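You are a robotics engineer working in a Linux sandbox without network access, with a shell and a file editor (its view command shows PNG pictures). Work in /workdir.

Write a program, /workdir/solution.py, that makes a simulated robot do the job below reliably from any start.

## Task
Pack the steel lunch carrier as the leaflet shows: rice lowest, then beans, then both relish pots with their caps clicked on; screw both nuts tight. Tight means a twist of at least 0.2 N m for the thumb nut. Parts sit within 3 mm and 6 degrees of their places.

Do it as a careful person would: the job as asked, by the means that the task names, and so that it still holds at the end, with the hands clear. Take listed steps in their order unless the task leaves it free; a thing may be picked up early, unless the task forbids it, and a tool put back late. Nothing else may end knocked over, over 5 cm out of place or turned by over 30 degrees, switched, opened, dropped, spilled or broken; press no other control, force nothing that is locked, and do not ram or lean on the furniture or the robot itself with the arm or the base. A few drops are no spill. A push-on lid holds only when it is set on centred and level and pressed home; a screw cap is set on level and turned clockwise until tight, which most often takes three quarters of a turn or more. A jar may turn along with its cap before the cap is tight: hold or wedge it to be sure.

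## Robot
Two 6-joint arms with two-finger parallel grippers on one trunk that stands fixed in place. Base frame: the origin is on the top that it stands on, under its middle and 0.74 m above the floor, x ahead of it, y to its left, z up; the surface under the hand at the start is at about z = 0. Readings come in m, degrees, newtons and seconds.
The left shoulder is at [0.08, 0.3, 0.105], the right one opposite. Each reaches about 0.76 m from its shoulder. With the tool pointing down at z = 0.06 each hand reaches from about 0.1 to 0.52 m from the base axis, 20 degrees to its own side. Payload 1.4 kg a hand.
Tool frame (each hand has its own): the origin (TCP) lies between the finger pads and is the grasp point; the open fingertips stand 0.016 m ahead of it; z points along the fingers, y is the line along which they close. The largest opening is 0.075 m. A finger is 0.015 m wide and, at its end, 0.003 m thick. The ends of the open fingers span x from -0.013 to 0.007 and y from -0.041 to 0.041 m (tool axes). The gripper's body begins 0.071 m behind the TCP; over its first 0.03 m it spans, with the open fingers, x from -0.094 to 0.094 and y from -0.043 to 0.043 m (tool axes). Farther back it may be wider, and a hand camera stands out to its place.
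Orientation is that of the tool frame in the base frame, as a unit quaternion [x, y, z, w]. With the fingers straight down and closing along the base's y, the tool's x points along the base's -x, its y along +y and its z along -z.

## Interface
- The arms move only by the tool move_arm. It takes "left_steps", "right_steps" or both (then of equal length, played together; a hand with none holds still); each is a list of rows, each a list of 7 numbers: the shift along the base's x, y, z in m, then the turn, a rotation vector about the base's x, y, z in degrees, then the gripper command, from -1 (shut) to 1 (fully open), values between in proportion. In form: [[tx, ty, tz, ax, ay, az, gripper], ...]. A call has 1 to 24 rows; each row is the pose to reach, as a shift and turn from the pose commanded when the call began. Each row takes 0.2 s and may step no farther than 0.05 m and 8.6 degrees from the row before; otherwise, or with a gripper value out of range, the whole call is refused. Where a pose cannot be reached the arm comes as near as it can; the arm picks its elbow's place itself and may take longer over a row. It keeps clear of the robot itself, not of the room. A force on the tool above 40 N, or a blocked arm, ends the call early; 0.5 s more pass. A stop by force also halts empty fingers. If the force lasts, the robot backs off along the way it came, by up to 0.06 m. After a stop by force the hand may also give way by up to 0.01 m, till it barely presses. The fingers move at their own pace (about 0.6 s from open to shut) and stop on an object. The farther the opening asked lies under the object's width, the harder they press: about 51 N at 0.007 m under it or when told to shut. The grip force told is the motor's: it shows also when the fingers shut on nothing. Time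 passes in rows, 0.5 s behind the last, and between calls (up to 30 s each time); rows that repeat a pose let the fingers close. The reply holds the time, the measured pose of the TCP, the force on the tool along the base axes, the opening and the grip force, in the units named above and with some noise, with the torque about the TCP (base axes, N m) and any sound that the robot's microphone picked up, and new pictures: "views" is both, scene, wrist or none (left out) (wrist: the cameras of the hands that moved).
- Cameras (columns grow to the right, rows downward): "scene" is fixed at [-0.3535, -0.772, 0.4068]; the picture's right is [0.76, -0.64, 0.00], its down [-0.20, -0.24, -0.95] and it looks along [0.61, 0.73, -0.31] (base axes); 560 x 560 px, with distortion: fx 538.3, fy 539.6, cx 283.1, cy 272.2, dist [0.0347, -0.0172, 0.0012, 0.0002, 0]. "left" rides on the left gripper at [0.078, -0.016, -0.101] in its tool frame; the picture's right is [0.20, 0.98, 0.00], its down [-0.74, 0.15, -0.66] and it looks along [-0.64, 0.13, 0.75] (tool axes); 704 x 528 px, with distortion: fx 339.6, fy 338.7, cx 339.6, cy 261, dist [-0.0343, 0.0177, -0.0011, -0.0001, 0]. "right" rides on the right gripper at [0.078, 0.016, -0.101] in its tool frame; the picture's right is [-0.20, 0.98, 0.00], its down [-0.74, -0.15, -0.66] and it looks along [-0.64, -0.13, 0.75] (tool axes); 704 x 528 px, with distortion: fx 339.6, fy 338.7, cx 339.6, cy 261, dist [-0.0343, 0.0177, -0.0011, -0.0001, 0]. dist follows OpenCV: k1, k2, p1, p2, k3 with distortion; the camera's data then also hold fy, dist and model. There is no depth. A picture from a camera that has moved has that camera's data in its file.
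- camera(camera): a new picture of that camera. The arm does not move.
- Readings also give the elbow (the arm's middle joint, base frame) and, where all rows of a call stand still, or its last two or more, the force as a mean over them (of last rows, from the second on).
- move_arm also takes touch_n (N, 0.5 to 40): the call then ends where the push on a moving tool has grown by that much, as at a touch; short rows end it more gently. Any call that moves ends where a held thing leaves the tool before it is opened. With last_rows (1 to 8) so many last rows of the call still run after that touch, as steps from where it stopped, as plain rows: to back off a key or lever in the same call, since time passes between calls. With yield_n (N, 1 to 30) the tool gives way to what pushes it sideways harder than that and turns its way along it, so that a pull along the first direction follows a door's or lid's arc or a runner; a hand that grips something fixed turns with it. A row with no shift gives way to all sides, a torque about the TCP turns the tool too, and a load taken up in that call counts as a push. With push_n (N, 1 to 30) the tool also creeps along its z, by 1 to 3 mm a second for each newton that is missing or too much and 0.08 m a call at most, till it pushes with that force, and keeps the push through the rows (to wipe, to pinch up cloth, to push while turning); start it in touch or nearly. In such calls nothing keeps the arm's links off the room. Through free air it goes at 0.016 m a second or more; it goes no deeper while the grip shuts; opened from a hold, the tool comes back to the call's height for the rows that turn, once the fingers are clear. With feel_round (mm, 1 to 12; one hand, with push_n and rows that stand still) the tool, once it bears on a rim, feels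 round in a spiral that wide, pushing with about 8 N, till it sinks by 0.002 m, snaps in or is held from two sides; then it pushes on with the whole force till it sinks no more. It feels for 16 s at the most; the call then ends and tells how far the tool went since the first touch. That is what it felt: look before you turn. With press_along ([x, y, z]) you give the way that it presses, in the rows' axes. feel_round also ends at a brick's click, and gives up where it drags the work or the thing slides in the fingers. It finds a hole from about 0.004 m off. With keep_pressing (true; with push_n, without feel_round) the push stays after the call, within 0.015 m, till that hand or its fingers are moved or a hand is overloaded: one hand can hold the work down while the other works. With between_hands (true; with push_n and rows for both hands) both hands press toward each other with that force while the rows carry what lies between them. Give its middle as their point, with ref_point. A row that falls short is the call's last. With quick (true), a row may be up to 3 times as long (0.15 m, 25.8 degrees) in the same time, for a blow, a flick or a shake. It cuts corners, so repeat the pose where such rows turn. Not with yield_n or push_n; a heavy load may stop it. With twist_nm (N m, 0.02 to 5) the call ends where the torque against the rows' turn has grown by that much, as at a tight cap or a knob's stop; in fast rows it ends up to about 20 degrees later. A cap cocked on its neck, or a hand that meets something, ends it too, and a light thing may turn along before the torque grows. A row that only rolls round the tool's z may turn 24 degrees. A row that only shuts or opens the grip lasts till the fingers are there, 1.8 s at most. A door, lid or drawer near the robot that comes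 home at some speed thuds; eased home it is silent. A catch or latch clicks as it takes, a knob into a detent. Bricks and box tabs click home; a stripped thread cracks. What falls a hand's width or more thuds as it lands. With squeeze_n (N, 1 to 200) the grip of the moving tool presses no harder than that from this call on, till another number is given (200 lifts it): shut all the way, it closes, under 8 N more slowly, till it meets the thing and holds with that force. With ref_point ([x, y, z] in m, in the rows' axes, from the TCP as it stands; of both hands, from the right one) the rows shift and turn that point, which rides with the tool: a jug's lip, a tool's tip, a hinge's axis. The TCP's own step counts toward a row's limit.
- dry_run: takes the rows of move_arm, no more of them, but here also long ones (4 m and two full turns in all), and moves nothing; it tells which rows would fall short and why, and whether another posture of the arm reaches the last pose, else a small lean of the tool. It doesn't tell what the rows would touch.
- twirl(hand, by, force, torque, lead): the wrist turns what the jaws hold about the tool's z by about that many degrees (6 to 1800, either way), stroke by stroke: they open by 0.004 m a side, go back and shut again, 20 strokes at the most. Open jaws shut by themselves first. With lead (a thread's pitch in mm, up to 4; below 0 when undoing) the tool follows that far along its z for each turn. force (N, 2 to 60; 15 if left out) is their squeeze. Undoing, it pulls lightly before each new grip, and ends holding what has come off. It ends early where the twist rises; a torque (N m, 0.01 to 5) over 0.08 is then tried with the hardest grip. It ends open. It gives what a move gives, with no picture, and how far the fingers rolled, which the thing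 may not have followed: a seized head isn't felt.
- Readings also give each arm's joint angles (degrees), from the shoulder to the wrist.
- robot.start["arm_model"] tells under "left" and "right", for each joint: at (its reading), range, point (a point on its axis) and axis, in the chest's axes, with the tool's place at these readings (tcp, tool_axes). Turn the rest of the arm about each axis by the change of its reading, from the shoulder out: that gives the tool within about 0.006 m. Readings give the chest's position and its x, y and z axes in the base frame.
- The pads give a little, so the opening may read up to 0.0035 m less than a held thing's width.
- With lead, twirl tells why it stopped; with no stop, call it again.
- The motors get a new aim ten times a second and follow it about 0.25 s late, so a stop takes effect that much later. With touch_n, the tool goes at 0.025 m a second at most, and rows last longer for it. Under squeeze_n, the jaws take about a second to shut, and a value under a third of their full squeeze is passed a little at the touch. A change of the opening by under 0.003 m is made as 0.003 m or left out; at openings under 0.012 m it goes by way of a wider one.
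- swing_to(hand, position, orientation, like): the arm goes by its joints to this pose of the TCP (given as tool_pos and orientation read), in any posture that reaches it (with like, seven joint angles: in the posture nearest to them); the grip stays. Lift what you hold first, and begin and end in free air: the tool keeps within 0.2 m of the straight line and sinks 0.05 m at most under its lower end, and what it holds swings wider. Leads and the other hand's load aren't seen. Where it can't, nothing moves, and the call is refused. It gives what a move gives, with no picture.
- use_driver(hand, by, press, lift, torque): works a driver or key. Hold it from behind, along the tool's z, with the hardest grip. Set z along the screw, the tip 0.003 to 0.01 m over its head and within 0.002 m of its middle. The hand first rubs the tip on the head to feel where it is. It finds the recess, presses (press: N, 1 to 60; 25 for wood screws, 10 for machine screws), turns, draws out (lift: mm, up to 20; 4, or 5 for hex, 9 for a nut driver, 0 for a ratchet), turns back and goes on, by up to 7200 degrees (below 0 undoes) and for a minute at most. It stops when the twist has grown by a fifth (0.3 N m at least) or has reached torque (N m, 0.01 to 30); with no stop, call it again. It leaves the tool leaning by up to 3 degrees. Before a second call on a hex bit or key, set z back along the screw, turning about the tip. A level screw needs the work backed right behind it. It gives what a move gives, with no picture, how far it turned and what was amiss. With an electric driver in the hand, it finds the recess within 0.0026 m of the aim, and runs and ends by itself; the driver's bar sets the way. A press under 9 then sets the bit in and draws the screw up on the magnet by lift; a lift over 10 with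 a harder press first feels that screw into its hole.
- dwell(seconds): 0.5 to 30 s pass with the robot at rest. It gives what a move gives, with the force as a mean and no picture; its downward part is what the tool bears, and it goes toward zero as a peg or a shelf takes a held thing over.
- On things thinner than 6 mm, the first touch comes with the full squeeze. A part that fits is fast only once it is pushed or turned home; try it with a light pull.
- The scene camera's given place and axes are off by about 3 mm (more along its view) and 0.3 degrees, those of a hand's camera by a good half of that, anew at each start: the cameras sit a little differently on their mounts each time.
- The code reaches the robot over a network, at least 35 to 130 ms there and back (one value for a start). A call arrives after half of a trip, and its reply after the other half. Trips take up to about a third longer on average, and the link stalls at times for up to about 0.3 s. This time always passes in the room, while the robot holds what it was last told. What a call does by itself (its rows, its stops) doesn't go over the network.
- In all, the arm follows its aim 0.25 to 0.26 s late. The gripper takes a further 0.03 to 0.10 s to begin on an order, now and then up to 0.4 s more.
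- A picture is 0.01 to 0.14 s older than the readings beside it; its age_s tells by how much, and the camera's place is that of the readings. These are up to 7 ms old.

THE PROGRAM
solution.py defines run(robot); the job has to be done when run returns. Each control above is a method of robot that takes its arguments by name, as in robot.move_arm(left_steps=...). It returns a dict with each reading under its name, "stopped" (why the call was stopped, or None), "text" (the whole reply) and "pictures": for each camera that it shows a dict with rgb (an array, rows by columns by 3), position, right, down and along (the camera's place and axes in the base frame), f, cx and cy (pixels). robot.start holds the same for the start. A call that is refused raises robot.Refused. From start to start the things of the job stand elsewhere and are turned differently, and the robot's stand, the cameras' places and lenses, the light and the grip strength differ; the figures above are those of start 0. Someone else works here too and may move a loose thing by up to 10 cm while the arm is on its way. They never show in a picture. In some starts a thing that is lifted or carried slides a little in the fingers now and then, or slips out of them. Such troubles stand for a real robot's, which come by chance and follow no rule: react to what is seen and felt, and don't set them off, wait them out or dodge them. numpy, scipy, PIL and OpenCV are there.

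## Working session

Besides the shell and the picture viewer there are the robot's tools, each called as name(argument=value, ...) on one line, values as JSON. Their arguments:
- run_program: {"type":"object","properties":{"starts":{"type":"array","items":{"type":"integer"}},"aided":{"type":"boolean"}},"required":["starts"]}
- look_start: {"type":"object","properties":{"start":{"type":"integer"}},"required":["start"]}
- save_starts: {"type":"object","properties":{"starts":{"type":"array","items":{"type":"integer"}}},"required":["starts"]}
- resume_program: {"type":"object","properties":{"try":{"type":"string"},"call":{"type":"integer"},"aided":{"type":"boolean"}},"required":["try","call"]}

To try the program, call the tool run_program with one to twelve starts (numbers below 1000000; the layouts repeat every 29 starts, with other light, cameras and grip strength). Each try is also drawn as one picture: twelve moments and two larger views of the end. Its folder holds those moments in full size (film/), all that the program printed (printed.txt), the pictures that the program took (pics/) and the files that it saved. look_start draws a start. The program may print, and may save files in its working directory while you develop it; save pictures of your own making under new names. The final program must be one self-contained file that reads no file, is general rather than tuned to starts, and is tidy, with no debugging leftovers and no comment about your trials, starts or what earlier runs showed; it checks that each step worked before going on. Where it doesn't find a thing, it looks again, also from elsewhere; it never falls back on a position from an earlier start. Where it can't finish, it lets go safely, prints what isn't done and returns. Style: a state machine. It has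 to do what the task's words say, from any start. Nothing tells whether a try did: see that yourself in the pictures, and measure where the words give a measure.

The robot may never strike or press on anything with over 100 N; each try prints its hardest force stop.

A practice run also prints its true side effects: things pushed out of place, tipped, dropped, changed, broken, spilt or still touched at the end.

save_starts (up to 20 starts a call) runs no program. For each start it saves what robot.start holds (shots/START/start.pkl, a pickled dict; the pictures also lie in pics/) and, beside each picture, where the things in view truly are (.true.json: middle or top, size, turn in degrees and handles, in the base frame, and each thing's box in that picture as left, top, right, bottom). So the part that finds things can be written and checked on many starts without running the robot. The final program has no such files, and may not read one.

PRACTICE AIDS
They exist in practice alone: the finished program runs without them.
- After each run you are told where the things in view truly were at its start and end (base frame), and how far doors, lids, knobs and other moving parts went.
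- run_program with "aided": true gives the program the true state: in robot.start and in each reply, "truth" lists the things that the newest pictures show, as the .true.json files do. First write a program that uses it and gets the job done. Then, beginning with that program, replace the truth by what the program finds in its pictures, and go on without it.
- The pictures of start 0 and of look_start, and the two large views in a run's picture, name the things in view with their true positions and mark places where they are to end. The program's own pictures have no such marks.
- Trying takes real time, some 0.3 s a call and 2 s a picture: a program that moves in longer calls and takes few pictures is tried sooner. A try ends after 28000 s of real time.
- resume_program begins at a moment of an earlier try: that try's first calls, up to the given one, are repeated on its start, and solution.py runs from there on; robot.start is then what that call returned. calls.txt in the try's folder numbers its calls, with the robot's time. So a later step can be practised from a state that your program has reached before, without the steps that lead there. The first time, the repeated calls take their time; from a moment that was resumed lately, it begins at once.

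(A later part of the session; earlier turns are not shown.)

```bash
cd /workdir/dev; cat src/i_packer.py
```

```text
# ---------------------------------------------------------------- the job

@dataclass(eq=False)
class Step:
    """One part to pack, at a spot on what an earlier step packed (or on the frame).

    It begins to fit in at the height entry above its spot, with the points given by tips,
    and is brought there at the height over. A step that tightens names the step that set its nut on.
    """

    name: str
    side: str
    part: Part
    spot: tuple
    entry: float = 0.0
    over: float = 0.0
    on: "Step" = None
    tips: tuple = ((0, 0, 0),)
    tightens: "Step" = None
    thing: Thing = None
    done: bool = False


def leaflet():
    """The steps in the leaflet's order. One nut alone would lever the bar up, so both are run down before either is tightened."""
    def tin(part, level):
        z = PLATE_TOP + level * TIER
        return Step(part.name, "left", part, (0, 0, z), ROD_TOP - EAR_BOTTOM - z, ROD_TOP + 15 - z,
                    tips=[(side * ROD_X, 0, EAR_BOTTOM) for side in SIDES])

    def lid(step):
        return Step(f"lid of the {step.name}", "left", LID, (0, 0, LID_SEAT), 9, max(ROD_TOP + 15 - step.spot[2] - LID_SEAT, 30), step)

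    rice, beans, relish = (tin(part, level) for level, part in enumerate(TINS))
    places = dict(zip(("left", "right"), SIDES))
    pots = [Step(f"{name} relish pot", "right", POT, (side * SEAT_X, 0, SEAT_TOP), 3, 55, relish) for name, side in places.items()]
    caps = [Step(f"cap of the {pot.name}", "right", CAP, (0, 0, CAP_SEAT), 7, 38, pot) for pot in pots]
    bar = Step(BAR.name, "right", BAR, (0, 0, BAR_SEAT), ROD_TOP - BAR_SEAT, 33, tips=[(side * ROD_X, 0, 0) for side in SIDES])
    nuts = [Step(f"{name} thumb nut", "right", NUT, (side * ROD_X, 0, THREAD_START), 7, 21) for name, side in places.items()]
    twists = [Step(f"{word} of the {nut.name}", "right", NUT, (*nut.spot[:2], NUT_SEAT), tightens=nut)
              for word in ("tightening", "second tightening") for nut in nuts[::-1]]
    cutlery = [Step(part.name, "right", part, (side * SOCKET_X, SOCKET_Y, PLATE_TOP), SOCKET_TOP - PLATE_TOP, 70)
               for part, side in zip(CUTLERY, SIDES)]
    return [rice, lid(rice), beans, lid(beans), relish, *pots, *caps, lid(relish), bar, *nuts, *twists, *cutlery]


class Packer(Hands):
    """The state machine: each state does its part, checks it, and returns the next state."""

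    RESTS = {"left": ((250, 290, 170), -10, 10), "right": ((240, -330, 195), -10, 15)}
    MOST_TROUBLES = 20
    SIDESTEPS = [(0, 0, 0)] * 2 + [rotation(Z * angle * DEG) @ X * 1.6 for angle in (0, 120, 240, 180, 300, 60)]
    NUT_GAP, NUDGE, HOLD_DOWN, TIGHT = 1.0, 4.0, 10.0, 0.35

    def __init__(self, robot):
        super().__init__(robot)
        self.robot, self.steps, self.step, self.arm = robot, leaflet(), None, self.right
        self.hand = self.gripped = self.origin = self.spot = np.eye(4)
        self.aside = self.arc = None
        self.troubles, self.jams, self.regrips, self.failed, self.idle_twists = 0, 0, 0, [], []

    def run(self, state):
        while state:
            say('>', state.__name__, self.robot.n)  #D
            try:
                state = state()
            except Exception as trouble:
                say(__import__('traceback').format_exc()) if not isinstance(trouble, Trouble) else 0  #D
                state = self.recover(trouble, state)

    def recover(self, trouble, state):
        """The state that mends a trouble; a refused call or a fit that breaks down counts as one."""
        print(f"{self.step.name if self.step else 'survey'}: {trouble}")
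        say('TROUBLE', trouble, self.robot.n)  #D
        self.troubles += 1
        if state in (self.give_up, self.finish):
            return self.finish if state == self.give_up else self.report
        if self.troubles > self.MOST_TROUBLES or state == self.look_round:
            return self.give_up
        if state == self.seek:
            return self.look_round
        if state == self.seek_carrier and not isinstance(trouble, Lost):
            return self.carry if self.arm.load else self.start_over
        if self.step is None:
            return self.survey_all
        mends = {Lost: self.seek, Strayed: self.seek_stray, CarrierLost: self.seek_carrier, Stuck: self.back_off}
        if type(trouble) in mends:
            return mends[type(trouble)]
        if state in (self.pick, self.grasp_nut) and not self.arm.load:
            self.failed.append(self.step.thing.pose @ self.hand)
        if state in (self.carry, self.put_aside):
            self.failed.append(self.origin @ self.hand)
        return self.start_over

    # ---- helpers

    @property
    def base(self):
        return self.step.on.thing if self.step.on else self.frame

    @property
    def seat(self):
        """The pose at which the step's thing is to end."""
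        return self.base.pose @ self.spot

    def goal(self, height=0.0):
        """The hand's pose with the load this high above its seat; after a jam, a little to one side."""
        sidestep = self.SIDESTEPS[self.jams % len(self.SIDESTEPS)]
        return shifted(self.seat, Z * height + sidestep) @ inverse(self.arm.hold)

    def misses(self, height):
        return self.arm.miss(self.goal(height), place(self.arm.hold, self.step.tips))

    def near_seat(self, *but):
        """The obstacles round the step's seat."""
        return self.obstacles(*but, {CAP: self.base, NUT: self.frame}.get(self.step.part))

    def at_seat(self, thing, within=12):
        return norm((thing.at - self.seat[:3, 3])[:2]) < within

    def sits(self, thing):
        error = between(self.seat, thing.pose)
        return self.at_seat(thing, 3) and error[2] < (1.5 if thing.part is NUT else 3) and norm(error[3:]) < 6 * DEG

    def check_hold(self):
        """One picture cannot tell well how a small round part has slid, so that is gripped anew; each time more is put up with."""
        slide = between(self.gripped, self.arm.hold) / (1 + self.regrips / 2)
        if self.step.part in (POT, CAP, NUT) and (norm(slide[:3]) > 1.8 or norm(slide[3:]) > 2.5 * DEG):
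            self.regrips += 1
            raise Trouble(f"the {self.step.part.name} has slid in the fingers")

    def rest(self, arm):
        self.go(arm, arm.leaned(hand_pose(*self.RESTS[arm.side])))

    def see_packed(self):
        """Whether the step's thing shows at or just above its seat."""
        thing, fits = self.step.thing, []
        last = thing.pose
        thing.pose, thing.outline = self.seat, thing.part.outline
        view = self.see_carrier(self.arm, self.base)
        if thing.part in (NUT, *CUTLERY):
            seated, astray = leeway(0.7, 1, 1, 3), leeway(1, 4, 4, 4)
        else:
            seated, astray = leeway(1.5, 1, 1, 0.3), leeway(4, 4, 4, 4)
        for height, spread, bonus in ((0, seated, 0.12), (0, astray, 0), (6, astray, 0)):
            thing.expect(raised(self.seat, height), spread)
            quality = fit_alone(view, thing, self.NEARING[1:])
            fits.append(((quality + bonus) * (bonus > 0 or thing.at[2] > self.seat[2, 3] - 1.5), thing.pose))
        quality, thing.pose = max(fits, key=lambda option: option[0])
        if thing.part in TINS:
            thing.pose = by_its_ears(view, thing.pose)
        say('  PLACED', self.step.name, [round(float(q), 2) for q, _ in fits], between(self.seat, thing.pose) * D6, truth(self, thing)); drawn(view, [thing], f'q{self.robot.n}')  #D
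        if quality < 0.4:
            thing.pose = last
        return quality >= 0.4

    # ---- states: the survey and the choice of a step

    def survey_all(self):
        self.forget(self.troubles)
        self.survey_board()
        self.survey_frame(self.left)
        self.rest(self.left)
        self.go(self.right, self.right.leaned(hand_pose((380, -290, 190), 0, 15)))
        self.survey_tray()
        self.survey_frame(self.right)
        return self.next_step

    def next_step(self):
        checkpoint(self)  #D
        step = next((step for step in self.steps if not step.done), None)
        if step is None:
            return self.finish
        say('=====', step.name)  #D
        self.step, self.spot = step, pose(step.spot)
        self.troubles, self.jams, self.regrips, self.failed = 0, 0, 0, []
        if step.tightens:
            step.thing = step.tightens.thing
        return self.start_over

    def start_over(self):
        """Get the step's arm ready with an empty hand, and the other one out of its way."""
        arm = getattr(self, self.step.side)
        if arm is not self.arm:
            self.rest(self.arm)
        self.arm = arm
        if arm.load:
            return self.release if self.at_seat(arm.load) and self.misses(0)[:, 2].mean() < 4 else self.put_back
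        return self.grasp_nut if self.step.part is NUT and self.step.thing in self.packed else self.choose

    # ---- states: taking a thing

    def choose(self):
        """Choose the thing and the grip; a thing that cannot be gripped well where it stands is moved first."""
        step, arm = self.step, self.arm
        things = [step.thing] if step.thing else [t for t in self.things if t.part is step.part and t not in self.packed]
        hands = suited_hands(arm, step.part, self.seat, self.near_seat(*things), (0, min(step.entry + 15, step.over)))
        nearest_first = sorted(things, key=lambda thing: norm(thing.at - arm.chain.foot))
        ways = [(things, hands)] + [([thing], spare_hands(step.part)) for thing in nearest_first if hands and step.part not in CUTLERY]
        for least, (choice, poses) in itertools.product((2.5, -2), ways):
            grasp = first_grasp(arm, choice, poses, self.obstacles, self.failed, least)
            if grasp:
                self.aside = None if poses is hands else self.free_spot(arm, grasp[0], (grasp[1], hands[0]))
                step.thing, self.hand = grasp
                return self.pick
        self.failed.clear()
        raise Trouble(f"the {step.name} cannot be gripped")

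    def pick(self):
        arm, thing, grip = self.arm, self.step.thing, GRIPS[self.step.part]
        arm.opening = grip.opening
        self.go(arm, arm.eased(raised(thing.pose @ self.hand, 30)))
        self.see_loose(arm, thing)
        self.take(arm, thing, self.hand)
        self.gripped = arm.hold
        if self.at_seat(thing):
            self.lift(arm, raised(arm.pose, max(self.seat[2, 3] + self.step.entry + 12 - thing.at[2], 10)))
        else:
            self.origin = thing.pose
            self.lift(arm, drawn_up(arm, thing.part, arm.pose @ arm.hold, inverse(arm.hold), grip.lift))
        self.check_hold()
        return self.carry if self.aside is None else self.put_aside

    def put_aside(self):
        self.stand(self.arm, self.aside, self.hand)
        return self.choose

    def put_back(self):
        """Stand the load where it was taken, to grip it anew."""
        arm = self.arm
        if self.at_seat(arm.load):
            self.rise()
        rating, spot = turns(arm, arm.load.part, self.origin, self.hand, self.obstacles(arm.load))[0]
        self.stand(arm, spot if rating > 0 or arm.load.part in CUTLERY else self.free_spot(arm, arm.load, [self.hand]), self.hand)
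        return self.choose

    # ---- states: setting it in

    def carry(self):
        """Bring the load over its seat, turned the way that suits the arm best."""
        step, arm = self.step, self.arm
        seat, hand, obstacles = self.base.pose @ pose(step.spot), inverse(arm.hold), self.near_seat(step.thing)
        if step.part is NUT:
            self.arc = widest_arc(arm, seat[:3, 3] + Z * (NUT_SEAT - THREAD_START), hand, obstacles)
            rating, seat = 0, upright(seat[:3, 3], self.arc[0])
        else:
            rating, seat = turns(arm, step.part, seat, hand, obstacles, (0, min(step.entry + 15, step.over)))[0]
        say('  carry', rating)  #D
        if rating < -3:
            raise Trouble(f"the {step.name} has slid in the fingers")
        self.spot = inverse(self.base.pose) @ seat
        self.go(arm, arm.leaned(self.goal(step.over)))
        self.see_carrier(arm, self.base)
        self.check_hold()
        return self.line_up

    def line_up(self):
        """Take a second look where that shows more, and settle just above where the load fits in."""
        step, arm = self.step, self.arm
        if step.part is BAR:
            above = self.goal(step.over)
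            aside = 22 * above[:3, 1] * -np.sign(arm.chain.mount[1, 3]) + 20 * np.cross(Z, above[:3, 1])
            arm.move(above, arm.leaned(shifted(above, aside)), step=15)
            self.see_carrier(arm, self.base)
            arm.move(self.goal(step.over - 3), step=12)
        elif step.part in (*TINS, LID):
            arm.move(self.goal(step.entry + 12), step=15)
            self.see_carrier(arm, self.base)
        arm.move(self.goal(step.entry + 4), step=12)
        arm.settle(self.goal(step.entry + 4), 0.6, place(arm.hold, step.tips), 14)
        say('  set', self.misses(step.entry + 4).ravel())  #D
        if norm(self.misses(step.entry + 4)).max() > 3.5:
            raise Stuck(f"something is in the way of the {step.name}")
        return self.lower

    def lower(self):
        """Let the load down and press it lightly home; the arm's lag tells where it stands on something."""
        step, arm = self.step, self.arm
        arm.heard = ""
        for number, height in enumerate(np.arange(step.entry - 12, 4, -16)):
            arm.move(self.goal(height), step=6 if number else 3, touching=True)
            say('  down', height, self.misses(height).ravel(), force(arm))  #D
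            if self.misses(height)[:, 2].mean() > 6:
                raise Stuck(f"the {step.name} does not go in")
        arm.move(self.goal(-2), step=3, touching=True)
        for push in (4, 8):
            if self.misses(0)[:, 2].mean() > 2:
                say('  push', self.misses(0).ravel(), force(arm))  #D
                arm.press(-Z * push, place(arm.hold, Z * 8))
        say('  down 0', self.misses(0).ravel(), force(arm))  #D
        if self.misses(0)[:, 2].mean() > 3.5:
            raise Stuck(f"the {step.name} does not go home")
        return {CAP: self.press_cap, NUT: self.run_nut_down}.get(step.part, self.release)

    def rise(self):
        """Draw the load straight up out of its seat."""
        arm = self.arm
        arm.force = Z * GRIPS[self.step.part].weight
        depth = self.step.entry - self.misses(0)[:, 2].mean()
        if depth > -5:
            arm.move(raised(arm.pose, max(depth + 2, 0)), arm.leaned(raised(arm.pose, depth + 10), 1), step=8, touching=True)

    def back_off(self):
        self.rise()
        self.jams += 1
        return {2: self.seek_carrier, 0: self.put_back}.get(self.jams % len(self.SIDESTEPS), self.carry)

    def press_cap(self):
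        """Press the cap harder and harder until it snaps on."""
        arm = self.arm
        arm.grip(0, squeeze_n=45)
        for push in range(12, 40, 3):
            pressed = arm.press(-Z * push, place(arm.hold, Z * 8))
            say('  press', push, self.misses(0).ravel(), force(arm), arm.width)  #D
            if "snap" in arm.heard or not pressed:
                break
        arm.relax()
        return self.release

    def release(self):
        self.let_go(self.arm)
        if self.step.part in (POT, CAP):
            self.arm.move(self.arm.leaned(raised(self.arm.pose, self.step.over - 20), 1), step=15)
        return self.inspect

    def inspect(self):
        """See that the thing sits in its seat; one that does not is taken up again."""
        step, arm, thing = self.step, self.arm, self.step.thing
        shows = self.see_packed()
        if not (shows and self.sits(thing)):
            unwound = turned_about(thing.at, Z * 25 * DEG * np.sign(arm.q[5] * arm.chain.axes[0, 2]))
            self.go(arm, arm.leaned(unwound @ raised(arm.pose, 15)))
            if not (self.see_packed() or shows):
                raise Lost(f"the {step.part.name} does not show in its place")
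        if step.part is NUT and thing not in self.packed:
            self.packed.append(thing)
        if step.part is CAP and "snap" not in arm.heard:
            raise Trouble(f"the {step.name} has not clicked")
        if step.part is not CAP and not self.sits(thing):
            raise Trouble(f"the {step.part.name} does not sit in its place")
        play = (thing.at - self.seat[:3, 3]) * vec(1, 1, 0) * (step.part in (LID, POT))
        thing.pose = shifted(self.base.pose @ pose(self.spot[:3, 3]), play)
        if thing not in self.packed:
            self.packed.append(thing)
        step.done = True
        return self.next_step

    # ---- states: the nuts

    def grasp_nut(self):
        """Grip a nut that is on its rod, at the beginning of a stroke."""
        arm, nut = self.arm, self.step.thing
        self.hand = GRIPS[NUT].hands()[len(self.failed) % len(GRIPS[NUT].pitches)]
        self.arc = widest_arc(arm, place(self.frame.pose, (*self.step.spot[:2], NUT_SEAT)), self.hand, self.near_seat(nut))
        arm.opening = GRIPS[NUT].opening
        self.go(arm, arm.leaned(raised(upright(nut.at, self.arc[0]) @ self.hand, 25)))
        view = self.see_carrier(arm, self.frame)
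        nut.expect(upright(nut.at, self.arc[0]), leeway(1, 0.5, 0.05, 0.05))
        quality = fit_alone(view, nut, self.NEARING[2:])
        say('  nut', quality, between(nut.expected, nut.pose) * D6, self.arc)  #D
        if quality < 0.8 * NUT.least:
            raise CarrierLost("the nut does not show on its rod")
        self.take(arm, nut, self.hand)
        return self.tighten_nut if self.step.tightens else self.run_nut_down

    def stroke(self, axis, first, last, pace, **options):
        """Swing the hand round a nut's axis, by pace degrees a row; tells whether it ran without a stop by twist."""
        yaws = np.linspace(first, last, int(np.ceil(abs(last - first) / pace)) + 1)[1:]
        hands = [upright(axis, yaw) @ inverse(self.arm.hold) for yaw in (*yaws, last)]
        ran = self.arm.move(*hands, touching=not self.arm.opening, **options)
        if not ran and "torque" not in (self.arm.reply["stopped"] or ""):
            raise Trouble("the hand was stopped while it turned the nut")
        return ran

    def grip_anew(self, axis, yaw, squeeze):
        self.arm.grip(GRIPS[NUT].opening)
        self.stroke(axis, yaw, self.arc[0], 5.5)
        self.arm.grip(0, squeeze_n=squeeze)

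    def run_nut_down(self):
        """Press the nut into its thread, and turn it down to just above the bar; two stops in one stroke mean that it is there."""
        arm, (first, last) = self.arm, self.arc
        start = min(self.step.thing.at[2] - self.frame.at[2], THREAD_START)
        axis = np.r_[(arm.pose @ arm.hold)[:2, 3], self.frame.at[2] + start]
        degrees = max(start - NUT_SEAT - self.NUT_GAP, 0.1) / THREAD_LEAD * 360
        count = int(np.ceil(degrees / (first - last)))
        last = first - degrees / count
        say('  run down', self.arc, start, count)  #D
        self.spot = pose((*self.step.spot[:2], NUT_SEAT + self.NUT_GAP))
        for number in range(count):
            if number:
                self.grip_anew(axis, last, GRIPS[NUT].squeeze)
            arm.force = -Z * 3 * (number < 2)
            ran = self.stroke(axis, first, last, 5.5, twist_nm=0.2)
            if not ran:
                reached = last + np.clip(wrap(yaw_of(arm.pose @ arm.hold) - last), 5, first - last)
                ran = self.stroke(axis, reached, last, 3, twist_nm=0.2)
            say('   stroke', number, between(upright(axis, last), arm.pose @ arm.hold) * D6, arm.twist, arm.width) if number % 5 == 0 or not ran else 0  #D
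            if not ran:
                break
            self.idle_twists.append(arm.twist)
            if arm.force.any():
                arm.relax()
            axis[2] -= THREAD_LEAD * (first - last) / 360
        return self.release

    def tighten_nut(self):
        """Turn the nut by small steps until it bears the twist beyond the arm's own friction.

        A push on it keeps the carrier from turning along.
        """
        arm, (first, last) = self.arm, self.arc
        axis = np.r_[(arm.pose @ arm.hold)[:2, 3], self.step.thing.at[2]]
        friction = np.clip(np.median(self.idle_twists or [0]), 0.04, 0.2)
        yaws = np.arange(first, last - 1, -self.NUDGE)
        arm.grip(0, squeeze_n=200)
        for _ in range(int(4 * 360 / (first - last))):
            arm.press(-Z * self.HOLD_DOWN, place(arm.hold, Z * 8))
            for yaw, onward in zip(yaws, yaws[1:]):
                axis[2] = max(axis[2] - THREAD_LEAD * self.NUDGE / 360, self.seat[2, 3])
                ran = self.stroke(axis, yaw, onward, 3, twist_nm=self.TIGHT + 0.1)
                say('   twist', _, yaw, ran, between(upright(axis, onward), arm.pose @ arm.hold) * D6, arm.twist, force(arm))  #D
                if not ran or arm.twist - friction > self.TIGHT:
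                    return self.release
            arm.relax()
            self.grip_anew(axis, yaws[-1], 200)
        raise Trouble("the nut does not get tight")

    # ---- states: mending and ending

    def seek(self):
        """The step's thing was moved or has left the fingers; near its seat it may have fallen into it."""
        arm, thing = self.arm, self.step.thing
        thing.outline = thing.part.outline
        if arm.load:
            thing.pose, arm.load, arm.force = arm.pose @ arm.hold, None, np.zeros(3)
            arm.grip(GRIPS[thing.part].opening)
            arm.move(arm.leaned(raised(arm.pose, 25), 1), step=10)
        side = np.sign(arm.chain.foot[1])
        viewpoints = (self.goal(self.step.over + 15), hand_pose(self.frame.at + vec(0, side * 140, 205), -side * 75, 10))
        for viewpoint in viewpoints if self.at_seat(thing, 60) else ():
            self.go(arm, arm.leaned(viewpoint))
            if self.see_packed():
                return self.inspect
        return self.look_round

    def look_round(self):
        self.find(self.arm, self.step.thing)
        return self.start_over

    def seek_stray(self):
        self.find(self.arm, self.strays[-1])
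        return self.start_over

    def seek_carrier(self):
        self.find_carrier(self.arm)
        if self.arm.load:
            return self.carry
        if self.step.thing and self.step.thing not in self.packed:
            self.step.thing.pose = self.seat
        return self.start_over

    def give_up(self):
        """Set down what is in the hand."""
        if self.arm.load:
            if self.step.thing in self.packed or self.at_seat(self.arm.load) and self.misses(0)[:, 2].mean() < self.step.entry:
                self.let_go(self.arm)
            else:
                self.put_back()
        return self.finish

    def finish(self):
        self.rest(self.arm)
        return self.report

    def report(self):
        missing = [step.name for step in self.steps if not step.done]
        print("Not done: " + ", ".join(missing) if missing else "The lunch carrier is packed.")
        say('END', missing)  #D
```

```bash
cd /workdir/dev; cat src/h_hands.py; cat src/f_world.py
```

```text
# ---------------------------------------------------------------- handling things by sight

class Hands(World):
    """Takes, carries and sets things, each time after a close look that trims the arm."""

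    CLOSE = leeway(1.5, 1.5, 0.5, 0.3)
    NEARING = (12, 9, 6, 4, 3, 2, 2)

    def close_look(self, arm):
        view = self.look(arm)
        view.spread = self.CLOSE
        if arm.load:
            self.see_load(arm, view)
        return view

    @staticmethod
    def trim(arm, view):
        arm.trim = view.tool @ inverse(arm.chain.tool_pose(view.q))
        if arm.load:
            arm.load.pose = view.tool @ arm.hold

    def see_load(self, arm, view):
        """Fit how the load sits in the fingers; that it has slid is believed only where it fits clearly better so."""
        load, held, fits = arm.load, view.tool @ arm.hold, []
        load.outline = join(load.part.outline, *load.part.foot)
        pinched = place(inverse(arm.hold), (0, 0, 5))
        if load.part in CUTLERY:
            firm, slid = leeway(0.5, 0.7, 0.5, 0.3), leeway(1, 5, 6, 0.3)
        else:
            firm, slid = leeway(0.7, 0.7, 0.7, 1.5), leeway(4, 4, 6, 4)
        for spread, bonus, along in ((firm, 0.06, 0), (slid, 0, 0), (slid, 0, -4), (slid, 0, 4))[:4 if load.part is BAR else 2]:
            load.expect(held @ pose(X * along), spread, pinched)
            fits.append((fit_alone(view, load, self.NEARING) + bonus, load.pose))
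        if max(quality for quality, _ in fits) < load.part.least:
            for drop, tip in itertools.product((0, 5, 10), (-8, 0, 8)):
                load.expect(turned_about(view.tool[:3, 3], view.tool[:3, 1] * tip * DEG) @ raised(held, -drop), slid, pinched)
                fits.append((fit_alone(view, load, self.NEARING[1:]) - 0.05, load.pose))
        _, load.pose = max(fits[:1] + [option for option in fits if option[0] > load.part.least], key=lambda option: option[0])
        arm.hold = inverse(view.tool) @ load.pose
        say('   load', [round(float(q), 2) for q, _ in fits[:2]], len(fits), between(held, load.pose) * D6, arm.width)  #D

    def see_loose(self, arm, thing):
        """Look at a standing thing from close by."""
        view = self.close_look(arm)
        thing.outline = thing.part.outline
        standing = leeway(3, 0.1, 0.05, 8 if thing.part in CUTLERY else 2)
        thing.expect(thing.pose, standing if tilt_of(thing.pose) < 0.5 else leeway(3, 2, 2, 2))
        quality = fit([view], thing, self.NEARING)
        say('   loose', quality, between(thing.expected, thing.pose) * D6, view.slack * D6); drawn(view, [thing], f'p{arm.robot.n}')  #D
        if quality < 0.85 * thing.part.least or norm(view.slack[:3]) > 6:
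            thing.pose = thing.expected
            raise Lost(f"the {thing.part.name} is not where it was")
        if thing.part in TINS:
            thing.pose = by_its_ears(view, thing.pose)
        self.trim(arm, view)
        for other in self.things:
            if other not in (thing, *self.packed, *self.strays) and other.part not in CUTLERY and norm(other.at - thing.at) < 170:
                probe = Thing(other.part, other.pose, leeway(3, 0.1, 0.05, 3))
                say('    nb', other.part.name, tally([view], probe)[1] / len(probe.outline), fit_alone(view, Thing(other.part, other.pose, probe.spread), self.NEARING[1:])) if tally([view], probe)[1] > 0.2 * len(probe.outline) else 0  #D
                if tally([view], probe)[1] > 0.3 * len(probe.outline) and fit_alone(view, probe, self.NEARING[1:]) < 0.3:
                    self.strays.append(other)
                    raise Strayed(f"a {other.part.name} nearby is not where it was")

    def carrier(self, spread):
        """The frame with all that is packed in it, as one thing."""
        top = max(thing.at[2] for thing in self.packed if thing.part in (FRAME, *TINS))
        shown = [thing for thing in self.packed if thing.part is not LID or thing.at[2] > top]
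        outline = join(*[moved(thing.outline, inverse(self.frame.pose) @ thing.pose) for thing in shown])
        return Thing(Part("carrier", outline), self.frame.pose, spread)

    def move_carrier(self, T):
        shift = T @ inverse(self.frame.pose)
        for thing in self.packed:
            thing.pose = tidy_pose(place(shift, thing.at), (shift @ thing.pose)[:3, :3])

    def see_carrier(self, arm, base):
        """Look at the carrier, then at the one thing in it that is to bear the load."""
        first, fits = self.close_look(arm), []
        for spread, needed in ((leeway(0.7, 0.05, 0.03, 0.2), 0), (leeway(4, 0.05, 0.03, 4), 0.12)):
            view, carrier = copy.copy(first), self.carrier(spread)
            adjust([(view, carrier)], self.NEARING)
            hits, count = tally([view], carrier)
            fits.append(((hits + 5) / (count + 20) - needed, view, carrier))
            say('   carrier', fits[-1][0], count, between(self.frame.pose, carrier.pose)[[0, 1, 5]] * D6[[0, 1, 5]], view.slack * D6, chance(view, carrier))  #D
        quality, view, carrier = max(fits, key=lambda option: option[0])
        drawn(view, [carrier] + [arm.load] * bool(arm.load), f'p{arm.robot.n}')  #D
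        if quality < 0.25 or norm(view.slack[:3]) > 7:
            raise CarrierLost("the carrier is not where it was")
        self.move_carrier(carrier.pose)
        base.expect(base.pose, leeway(0.5, 0.1, 0.03, 0.3))
        fit_alone(view, base, (4, 3, 2, 2))
        say('   base', between(base.expected, base.pose) * D6)  #D
        self.trim(arm, view)
        return view

    def find_carrier(self, arm):
        """Look for the carrier from the arm's own side, keeping a load upright."""
        pitch = 180 - tilt_of(arm.hold) if arm.load else 25
        side = np.sign(arm.chain.foot[1])
        for x, y in ((240, 190), (300, 160), (200, 230)):
            spot = vec(self.frame.at[0] * 0.3 + x * 0.7, self.frame.at[1] + side * y, 170)
            try:
                view = self.look_from(arm, (spot, heading(self.frame.at - spot), pitch))
            except Lost:
                raise
            except Trouble:
                continue
            carrier = self.carrier(STANDING)
            shown = carrier.outline[view.unblocked(view.trace(carrier.outline, carrier.pose)[0])]
            view.blockers = [arm.load] if arm.load else []
            found = [Thing(Part("carrier", shown), T) for T, _ in
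                     search([view], thinned(shown, 120), carrier.pose, 111, 3, np.arange(-20, 21, 4), most=3)]
            fits = [(fit_alone(view, seen, self.NEARING), seen) for seen in found]
            quality, carrier = max(fits, key=lambda option: option[0], default=(0, None))
            say('  find carrier', quality, carrier and between(self.frame.pose, carrier.pose) * D6); drawn(view, [carrier] * bool(carrier), f'p{arm.robot.n}')  #D
            if quality > 0.4 and tally([view], carrier)[0] > 60:
                return self.move_carrier(carrier.pose)
        raise CarrierLost("the carrier was not found")

    def take(self, arm, thing, hand):
        """Look at a thing from just above, and shut the fingers on it."""
        grip = GRIPS[thing.part]
        goal = thing.pose @ hand
        arm.move(raised(goal, 12), goal, step=12)
        arm.settle(goal, 0.9)
        if norm(arm.miss(goal)) > 3:
            raise Trouble(f"the fingers do not get round the {thing.part.name}")
        arm.load, arm.widths, arm.hold = thing, grip.widths, inverse(hand)
        arm.grip(0, squeeze_n=grip.squeeze)
        say('  shut', arm.width, arm.reply[arm.side + '_finger_force'], between(goal, arm.pose) * D6)  #D
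        arm.hold = pose(place(inverse(arm.pose), goal[:3, 3]) * vec(1, 0, 1)) @ inverse(hand)

    def lift(self, arm, goal):
        arm.force, arm.force_point = Z * GRIPS[arm.load.part].weight, place(arm.hold, Z * 15)
        arm.move(goal, step=10)
        self.close_look(arm)

    @staticmethod
    def let_go(arm):
        """Ease off, open, and rise clear of what was held."""
        thing = arm.load
        arm.relax()
        thing.pose, thing.outline = arm.pose @ arm.hold, thing.part.outline
        arm.grip(GRIPS[thing.part].opening)
        arm.load = None
        arm.move(arm.leaned(raised(arm.pose, 25), 1), step=10)

    def stand(self, arm, spot, hand):
        """Stand the load, taken with this hand pose, at a free spot; one that hangs lower or askew is let down less far."""
        thing = arm.load
        goal = spot @ hand
        goal = raised(goal, spot[2, 3] + thing.part.beads[:, 2].min() - place(goal @ arm.hold, thing.part.beads[:, :3])[:, 2].min())
        self.go(arm, drawn_up(arm, thing.part, goal @ arm.hold, inverse(arm.hold), GRIPS[thing.part].lift))
        arm.move(raised(goal, 4), step=12)
        arm.move(raised(goal, -3), step=3, touching=True)
        self.let_go(arm)
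        thing.pose = upright((*thing.at[:2], spot[2, 3]), yaw_of(thing.pose))

    def free_spot(self, arm, thing, hands):
        """A free spot among the surveyed things where the arm gets at a thing with all these hand poses, turned for the first."""
        area, hull, obstacles = self.AREAS[arm.side], self.floors[arm], self.obstacles(thing)
        spots = [shifted(area, (x, y, 0)) for x in range(-150, 151, 10) for y in range(-150, 151, 10)]
        spots = [T for T in spots if cv2.pointPolygonTest(hull, tuple(T[:2, 3]), False) > 0]
        planes = thing.part.planes[:-2]
        gaps = [(place(inverse(T), obstacles[:, :3]) @ planes[:, :3].T + planes[:, 3]).max(1).min() for T in spots]
        roomy = [T for T, gap in zip(spots, gaps) if gap > min(14, max(gaps) - 1) and gap > 5]
        options = []
        for T in sorted(roomy, key=lambda T: abs(norm(T[:3, 3] - arm.chain.foot) - 220))[:30]:
            rated = [turns(arm, thing.part, T, hand, obstacles)[0] for hand in hands]
            options.append((min(rating for rating, _ in rated), rated[0][1]))
            if options[-1][0] > 7:
                break
        rating, spot = max(options, key=lambda option: option[0], default=(0, None))
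        say('  spot', len(roomy), len(options), rating, spot is not None and spot[:3, 3])  #D
        if rating <= 0:
            raise Trouble(f"there is no free spot for the {thing.part.name}")
        return spot

    def find(self, arm, thing):
        """Look for a thing that was moved or dropped: from here, from above its last place, then from all round."""
        others = [other for other in self.things if other is not thing]
        above = [((*thing.at[:2] + shift, 170), heading(thing.at - arm.chain.foot), 0)
                 for shift in (vec(20, 0), vec(0, 60), vec(0, -60))]
        for number, viewpoint in enumerate([None] + above + self.VIEWPOINTS[arm.side]):
            try:
                view = self.look_from(arm, viewpoint) if viewpoint else self.look(arm)
            except Trouble:
                continue
            view.blockers = others
            for level in (BOARD_TOP, 0)[:1 + bool(number)]:
                around = upright((*thing.at[:2], level), yaw_of(thing.pose))
                for seen in spot([view], thing.part, around, 120 if number < 4 else 200, 4, 32 if number < 2 else 88):
                    if all(norm(seen.at - other.at) > 20 + 40 * (thing.part in TINS) for other in others):
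                        say('  found', thing.part.name, number, level, seen.at, yaw_of(seen.pose), support([view], seen)); drawn(view, [seen], f'p{arm.robot.n}')  #D
                        thing.expect(upright(seen.at, yaw_of(seen.pose)), STANDING)
                        return
        raise Trouble(f"the {thing.part.name} was not found")


# ---------------------------------------------------------------- what is known of the room

class World:
    """Both arms, and the things they have seen."""

    VIEWPOINTS = {
        "left": [((210, 314, 130), 0, 0), ((230, 400, 110), 35, 5), ((300, 290, 120), -70, 15), ((200, 200, 130), -20, 0),
                 ((300, 330, 120), 70, -10), ((330, 400, 130), 0, 0), ((330, 200, 130), -20, 0), ((170, 380, 150), 20, 15)],
        "right": [((200, -290, 130), 0, 0), ((210, -370, 100), -10, 0), ((220, -270, 130), 50, 0), ((270, -310, 190), -10, 15),
                  ((220, -300, 130), -60, 10), ((200, -220, 150), 20, 0), ((240, -420, 180), -20, 5)]}
    FRAME_VIEWS = {"left": [((220, 60, 205), -65, 15), ((240, -10, 205), -90, 25), ((250, 130, 170), -80, 5)],
                   "right": [((220, -220, 205), 70, 15), ((170, -110, 205), 25, 15), ((190, -190, 205), 45, 15)]}
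    AREAS = {"left": upright((270, 314, BOARD_TOP)), "right": upright((250, -320, BOARD_TOP), 90)}
    MIDDLE = upright((230, -80, 0), -90)
    STOCK = {"left": {LID: 3, RICE: 3}, "right": {CAP: 2, POT: 2, NUT: 2, BAR: 1, SPOON: 1, FORK: 1}}

    def __init__(self, robot):
        self.left, self.right = Arm(robot, "left"), Arm(robot, "right")
        for arm in (self.left, self.right):
            find_mount(View(robot.start["pictures"][arm.side], arm.chain, arm.q, arm.width))
        self.forget(0)

    def forget(self, attempt):
        """Begin a survey afresh; each new attempt looks from somewhat other places."""
        self.things, self.packed, self.strays, self.surveys, self.floors, self.frame = [], [], [], {}, {}, None
        self.shift = place(upright((0, 0, 15), 130 * attempt), 25 * X) * bool(attempt)

    def obstacles(self, *but):
        clouds = [np.c_[place(thing.pose, thing.part.beads[:, :3]), thing.part.beads[:, 3]]
                  for thing in self.things if thing not in but]
        return np.vstack([np.zeros((0, 4))] + clouds)

    def go(self, arm, goal):
        arm.travel(goal, self.obstacles(arm.load))

    def look(self, arm):
        view = arm.look()
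        view.blockers = self.things
        return view

    def look_from(self, arm, viewpoint):
        self.go(arm, arm.leaned(shifted(hand_pose(*viewpoint), self.shift)))
        return self.look(arm)

    def survey(self, arm, reach):
        """Find the things on this arm's side, and calibrate the arm on them."""
        stock, area, known, views, found = self.STOCK[arm.side], self.AREAS[arm.side], list(self.things), [], []
        for number, viewpoint in enumerate(self.VIEWPOINTS[arm.side]):
            if number >= 3 and len(found) == sum(stock.values()):
                break
            view = self.look_from(arm, viewpoint)
            views.append(view)
            if found:
                line_up(view, found)
                calibrate(views, found, (8, 6, 4, 3, 2), 0.15)
            else:
                found = first_sight(view, next(iter(stock)), area, reach, 3)
            found = sifted(views, found, stock)
            sure = [thing.part for thing in found if support(views, thing) > thing.part.least + 0.15]
            lacking = [part for part, count in stock.items() if sure.count(part) < count]
            found += [thing for part in lacking for thing in spot([view], part, area, reach, stock[part] + 1)]
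            found = sifted(views, found, stock)
            self.things[:] = known + found
            calibrate(views, found)
        if len(found) < sum(stock.values()):
            raise Trouble(f"not all parts were found on the {arm.side}")
        self.surveys[arm] = views, found
        self.floors[arm] = cv2.convexHull(np.array([thing.at[:2] for thing in found], np.float32))
        return views, found

    def survey_board(self):
        views, found = self.survey(self.left, (180, 230))
        tins = [thing for thing in found if thing.part in TINS]
        likeness = [tin_likeness([view for view in views if support([view], tin) > 0.4], tin) for tin in tins]
        parts = max(itertools.permutations(TINS), key=lambda order: sum(like[part] for like, part in zip(likeness, order)))
        for tin, part in zip(tins, parts):
            tin.part, tin.outline = part, part.outline

    def survey_tray(self):
        self.survey(self.right, (150, 170))

    def survey_frame(self, arm):
        """Find the frame, and tie this arm's calibration to it."""
        views, found = self.surveys[arm]
        frame, sightings = None, 0
        for viewpoint in self.FRAME_VIEWS[arm.side]:
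            view = self.look_from(arm, viewpoint)
            for seen in spot([view], FRAME, frame.pose if frame else self.MIDDLE, 9 if frame else 110, turn=4 if frame else 28):
                frame = frame or seen
                view.slack[:3] += frame.at - seen.at
                view.update()
                views.append(view)
                sightings += 1
            if sightings == 2:
                break
        if frame is None:
            raise Trouble("the frame was not found")
        calibrate(views, found + [frame], (6, 4, 3, 2, 2), 0.3)
        if self.frame:
            frame.expected, frame.spread = self.frame.pose, leeway(0.2, 0.2, 0.1, 0.1)
            calibrate(views, found + [frame])
        else:
            self.frame = frame
            self.things.append(frame)
            self.packed.append(frame)
```

```bash
cd /workdir/dev; cat src/d_arm.py
```

```text
# ---------------------------------------------------------------- moving an arm

class Trouble(Exception):
    """A step did not work."""


class Lost(Trouble):
    """The step's thing is not where it was thought to be."""


class Strayed(Trouble):
    """A thing beside the step's thing is not where it was thought to be."""


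class CarrierLost(Trouble):
    """The carrier is not where it was thought to be."""


class Stuck(Trouble):
    """The load does not go into its place."""


class Arm:
    """Moves a hand through true poses, making up for the joints' friction and give.

    The trim is what the last picture showed the calibration to be off by, there. The joints are
    springs, so the hand exerts a force (to bear a load or to press) by being aimed beside its pose.
    """

    DRAG = vec(0.16, 0.22, 0.17, 0.21, 0.18, 0.17) * DEG
    PLAY = vec(0.12, 0, 0, 0, 0, 0) * DEG
    STIFFNESS = vec(80, 80, 80, 10, 10, 10) * 1000
    RAMP = 1.2 * DEG
    OPEN = 75.0
    BERTHS = (vec(12, 10, 52, 0), vec(6, 5, 30, 0), vec(2, 2, 5, 0))
    ELBOW_STOP = 154.0
    POST = np.array([(0, 0, z, 26) for z in range(0, 300, 20)])
    UPPER_ARM = np.array([(14, up, 48) for up in (3, 15, 28)] + [(5, up, 47) for up in range(45, 265, 20)])
    HAND_BALLS = np.array([(-37, 2, -127, 36), (70, 21, -115, 14), (57, 8, -129, 9)] + [
        (x, side * y, z, radius) for side in SIDES
        for x, y, z, radius in ((-3, 51, -70, 4), (-54, 36, -72, 18), (-81, 45, -83, 7), (-3, 30, -11, 1))])

    def __init__(self, robot, side):
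        self.robot, self.side = robot, side
        self.chain = Chain(robot.start, side)
        self.q, self.heard = self.chain.at, ""
        self.read(robot.start)
        self.opening = self.OPEN
        self.sag, self.trim = np.zeros(6), np.eye(4)
        self.force, self.force_point = np.zeros(3), np.zeros(3)
        self.load, self.hold, self.widths = None, np.eye(4), (0, 0)
        self.take_stand()

    def read(self, reply):
        joints = vec(*reply[self.side + "_joint angles"])[self.chain.real] * DEG
        exact = self.chain.solve(read_pose(reply, self.side), joints, true=False)
        self.motors = joints if exact is None else exact
        self.q = np.clip(self.q, self.motors - self.PLAY, self.motors + self.PLAY)
        self.width = reply[self.side + "_width"] * 1000
        self.twist = reply[self.side + "_torque"][2]
        self.heard += reply.get("heard", "")
        self.reply = reply

    def take_stand(self, command=None):
        """Go on from this commanded pose, or else from the measured one."""
        self.command = self.chain.tool_pose(self.motors, true=False) if command is None else command
        self.aim, self.way, self.lean = self.q, np.zeros(6), np.zeros(6)

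    @property
    def pose(self):
        return self.trim @ self.chain.tool_pose(self.q)

    def give(self, q):
        """How far the joints must be aimed beside q for the hand to exert its force."""
        T, axes, points = self.chain.forward(q)
        return self.force @ self.chain.jacobian(place(T, self.force_point), axes, points)[:3] / self.STIFFNESS

    def solve(self, T):
        """Joint angles for a pose, found from a posture that faces its wrist."""
        facing = heading(place(T, (-44, 0, -180)) - self.chain.foot)
        swing, roll = vec(facing, wrap(facing - heading(T[:3, 1]) + 90)) * np.sign(self.chain.axes[0, 2])
        return self.chain.solve(T, vec(swing, 0, 80, 70, 90, roll) * DEG)

    def margin(self, *poses):
        return min(self.chain.margin(self.solve(T)) for T in poses)

    def leaned(self, T, margin=3.0):
        """The pose, with the fingers leaning outward as far as the joints need."""
        axis = unit(np.cross(T[:3, 3] - self.chain.foot, Z))
        leans = [nudged(T, np.r_[0, 0, 0, axis * lean * DEG]) for lean in range(0, 40, 2)]
        return next((lean for lean in leans if self.margin(lean) > margin), T)

    def eased(self, T):
        """The pose, as far outward as the robot's body needs."""
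        outward = unit((T[:3, 3] - self.chain.foot) * vec(1, 1, 0))
        poses = [self.leaned(shifted(T, outward * out), 1) for out in range(0, 25, 6)]
        return next((pose_ for pose_ in poses if self.margin(pose_) > 1 and self.room(self.solve(pose_)) > 9), poses[0])

    @staticmethod
    def strides(twist, step):
        return int(max(norm(twist[:3]) / step, norm(twist[3:]) / (min(step, 24) / 4 * DEG))) + 1

    def plan(self, poses, q, step=30.0):
        """Joint angles along straight lines through the poses; None where one is out of reach."""
        path, start = [], self.chain.tool_pose(q)
        for goal in (inverse(self.trim) @ T for T in poses):
            twist = between(start, goal)
            count = self.strides(twist, step)
            for i in range(1, count + 1):
                q = self.chain.solve(nudged(start, twist * i / count), q)
                if self.chain.margin(q) < 0.3:
                    return None
                path.append(q)
            start = goal
        return path

    def rows(self, commands):
        twists = [between(self.command, T) for T in commands]
        return {self.side + "_steps": [[*map(float, np.r_[twist[:3] / 1000, twist[3:] / DEG]), 2 * self.opening / self.OPEN - 1]
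                                       for twist in twists]}

    def send(self, commands, **options):
        """Run rows; tells whether they all ran."""
        self.read(self.robot.move_arm(**self.rows(commands), **options))
        stopped = self.reply["stopped"] or ""
        short = next((text for key, text in self.reply.items() if "out of reach" in key), "")
        if stopped or short:
            self.take_stand(None if stopped else self.fallen_short([self.command, *commands], short))
        else:
            self.command = commands[-1]
        if self.load and not self.opening and ("left the tool" in stopped or not self.widths[0] <= self.width <= self.widths[1]):
            raise Lost(f"the {self.load.part.name} is not in the fingers")
        return not (stopped or short)

    @staticmethod
    def fallen_short(commands, text):
        """The pose that stays commanded after a row has fallen short, where the robot's words tell it."""
        told = re.search(r"row (\d+):.*short by ([\d.]+) m and ([\d.]+) degrees", text)
        if not told:
            return None
        row, shortfall = int(told[1]), vec(float(told[2]) * 1000, float(told[3]) * DEG)
        back = between(commands[row], commands[row - 1]).reshape(2, 3)
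        return nudged(commands[row], (unit(back) * np.minimum(shortfall, norm(back))[:, None]).ravel())

    def aimed(self, q):
        """The pose to command for these joint angles."""
        return self.chain.tool_pose(q + self.sag + self.lean + (self.DRAG + self.PLAY) * self.way, true=False)

    def play(self, path, touching=False, **options):
        """Play joint angles as rows; tells whether they all ran. In touch with something the sag is not learnt."""
        self.way, commands = self.way * touching, [self.command]
        for q in path:
            self.way = np.clip(self.way + (q - self.aim) / (0.1 * DEG), -1, 1)
            change = self.give(q) - self.lean
            self.aim, self.lean = q, self.lean + change / max(1, np.abs(change).max() / self.RAMP)
            twist = between(commands[-1], self.aimed(q))
            count = int(max(norm(twist[:3]) / 45, norm(twist[3:]) / (8 * DEG))) + 1
            commands += [nudged(commands[-1], twist * i / count) for i in range(1, count + 1)]
        if not all(self.send(commands[first:first + 24], **options) for first in range(1, len(commands), 24)):
            return False
        if not touching:
            self.learn_sag()
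        return True

    def learn_sag(self):
        """Learn from the last miss. A large sag that takes no force means that the robot has cut rows short at a limit."""
        if np.abs(self.sag).max() > DEG and norm(vec(*self.reply[self.side + "_contact_force"])) < 5:
            say('  rebase', self.sag / DEG)  #D
            self.sag = np.zeros(6)
            self.command = self.aimed(self.aim)
        error = self.aim - self.q
        self.sag = np.clip(self.sag + error * np.interp(np.abs(error) / DEG, (0.15, 0.6), (0.4, 0.9)), -2 * DEG, 2 * DEG)
        self.aim = self.q

    def move(self, *poses, step=30.0, touching=False, **options):
        """Go along straight lines; only a move in touch with something may be stopped, and tells whether it ran."""
        path = self.plan(poses, self.aim, step)
        if path is None:
            raise Trouble(f"the {self.side} arm cannot reach there")
        return self.follow(path + path[-1:], touching, **options)

    def follow(self, path, touching=False, **options):
        ran = self.play(path, touching, **options)
        if not (ran or touching):
            raise Trouble(f"the {self.side} arm was stopped on its way")
        return ran

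    def miss(self, goal, points=((0, 0, 0),)):
        """How far these points of the tool are from where the goal has them."""
        return place(self.pose, points) - place(goal, points)

    def settle(self, goal, within=0.7, points=((0, 0, 0),), tries=6):
        for _ in range(tries):
            if norm(self.miss(goal, points) * vec(1, 1, 0.6)).max() < within:
                break
            self.move(goal, step=15)

    def press(self, force, point):
        """Stay where the hand is, and exert this force at a point of the tool."""
        self.force, self.force_point = force, point
        rows = int(np.abs(self.give(self.q) - self.lean).max() / self.RAMP) + 3
        return self.play([self.q] * rows, touching=True)

    def relax(self):
        self.press(np.zeros(3), self.force_point)

    def grip(self, opening, **options):
        self.opening = opening
        self.send([self.command] * 2, **options)

    def look(self):
        self.read(self.robot.dwell(seconds=0.5))
        picture = self.robot.camera(camera=self.side)["pictures"][self.side]
        view = View(picture, self.chain, self.q, self.width).hide_hand()
        view.slack = between(view.pose, self.trim @ view.pose)
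        view.update()
        return view

    def room(self, q):
        """The gap that the robot, going by its motors, reckons between the hand and its own body."""
        T, axes, joints = self.chain.forward(q, true=False)
        balls = self.HAND_BALLS * vec(1, np.sign(self.chain.mount[1, 3]), 1, 1)
        up = unit(joints[2] - joints[1])
        upper_arm = joints[1] + self.UPPER_ARM[:, :2] @ np.array([np.cross(axes[1], up), up])
        body = np.vstack([np.c_[upper_arm, self.UPPER_ARM[:, 2]], np.r_[joints[0], 50], self.POST])
        gaps = norm(place(T, balls[:, :3])[:, None] - body[:, :3]) - balls[:, 3:] - body[:, 3]
        return min(gaps.min(), 2 * (self.ELBOW_STOP - q[2] / DEG))

    def allows(self, T, spare):
        """Whether the robot itself would take the hand down to this pose, and this much nearer to the arm's foot."""
        q = self.solve(T)
        if self.room(q) > 20:
            return True
        stops = [*np.linspace(self.q, self.solve(self.eased(raised(T, 30))), 5)[1:], q]
        way = [self.chain.tool_pose(stop, true=False) for stop in stops]
        way.append(shifted(way[-1], spare * unit(self.chain.foot - T[:3, 3])))
        return "fall short" not in self.robot.dry_run(**self.rows(way))["text"]

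    def clearance(self, T, opening, obstacles, hold=None):
        """The least gap between the obstacles and the hand at pose T, with its load if that is held at hold."""
        points = place(inverse(T), obstacles[:, :3])
        near = norm(points - vec(-10, 0, -50)) < 200
        bodies = [(points[near], planes) for planes in hand_hulls(round(opening), round(self.chain.mount[1, 3]))]
        if hold is not None:
            bodies.append((place(inverse(hold), points[near]), self.load.part.planes))
        return min(((inner @ planes[:, :3].T + planes[:, 3]).max(1) - obstacles[near, 3]).min(initial=50) for inner, planes in bodies)

    def gaps(self, T, q, obstacles):
        """How far the hand and its load keep from the obstacles, the robot's body, the board, and a tilt that spills."""
        lowest, tilt = place(T, box((-7, 7), (-40, 40), (15,)))[:, 2].min(), 0
        if self.load:
            lowest = min(lowest, place(T @ self.hold, self.load.part.beads[:, :3])[:, 2].min())
            tilt = tilt_of(T @ self.hold) * (1 if self.load.part in (POT, *TINS) else 0.4)
        clearance = self.clearance(T, max(self.width, self.opening), obstacles, self.hold if self.load else None)
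        return vec(clearance, self.room(q), lowest - BOARD_TOP, 25 - tilt)

    def swing(self, first, last):
        """Joint angles evenly between two postures."""
        poses = [self.chain.tool_pose(q) for q in np.linspace(first, last, 6)]
        count = max(self.strides(5 * between(a, b), 12) for a, b in zip(poses, poses[1:]))
        return list(np.linspace(first, last, count + 1))

    def exits(self, q, unwind, free):
        """The free ways from a posture up and outward that take this share out of the wrist's roll, each with its cost."""
        T, found = self.chain.tool_pose(q), [(0, [q])]
        outward, turn = unit((T[:3, 3] - self.chain.foot) * vec(1, 1, 0)), Z * unwind * q[5] * self.chain.axes[0, 2]
        for out, rise in itertools.product((0, 20, 45), (15, 30, 50, 80, 110, 140, 170, 200)):
            way = T[2, 3] + rise < 290 and self.plan([self.leaned(nudged(T, np.r_[Z * rise + outward * out, turn]))], q, 12)
            if way and all(map(free, way)):
                found.append((rise + out, [q] + way))
        return found

    def travel(self, goal, obstacles):
        """Go to a pose by the shortest free way: out of the present pose, round the arm's foot, and in to the goal."""
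        self.trim = np.eye(4)
        last = self.solve(goal)
        if self.chain.margin(last) < 0.3:
            raise Trouble(f"the {self.side} arm cannot reach there")
        ends = [(T, self.gaps(T, q, obstacles)) for T, q in ((self.pose, self.q), (goal, last))]

        def keeps(berth, q):
            T = self.chain.tool_pose(q)
            needed = [gaps - 2 + vec(0.3, 0.3, 1, 0.3) * max(0, norm((T - end)[:2, 3]) - 15) for end, gaps in ends]
            return (self.gaps(T, q, obstacles) >= np.min(needed + [berth], 0)).all()

        def ways(free):
            yield [self.q], [last]
            outs, backs = [], []
            for unwind in (0, 0.5):
                outs += self.exits(self.q, unwind, free)
                backs += self.exits(last, unwind, free)
                for (_, out), (_, back) in sorted(itertools.product(outs, backs), key=lambda pair: pair[0][0] + pair[1][0]):
                    yield out, back

        for berth in self.BERTHS:
            free = functools.partial(keeps, berth)
            for out, back in ways(free):
                across = self.swing(out[-1], back[-1])
                if all(free(q) for first in range(4) for q in across[first::4]):
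                    say('  narrow', berth) if berth[0] < 10 else 0  #D
                    return self.follow([q for leg in (out, across, back[::-1]) for q in leg[:0:-2][::-1]] + [last])
        raise Trouble(f"the {self.side} arm has no free way there")
```

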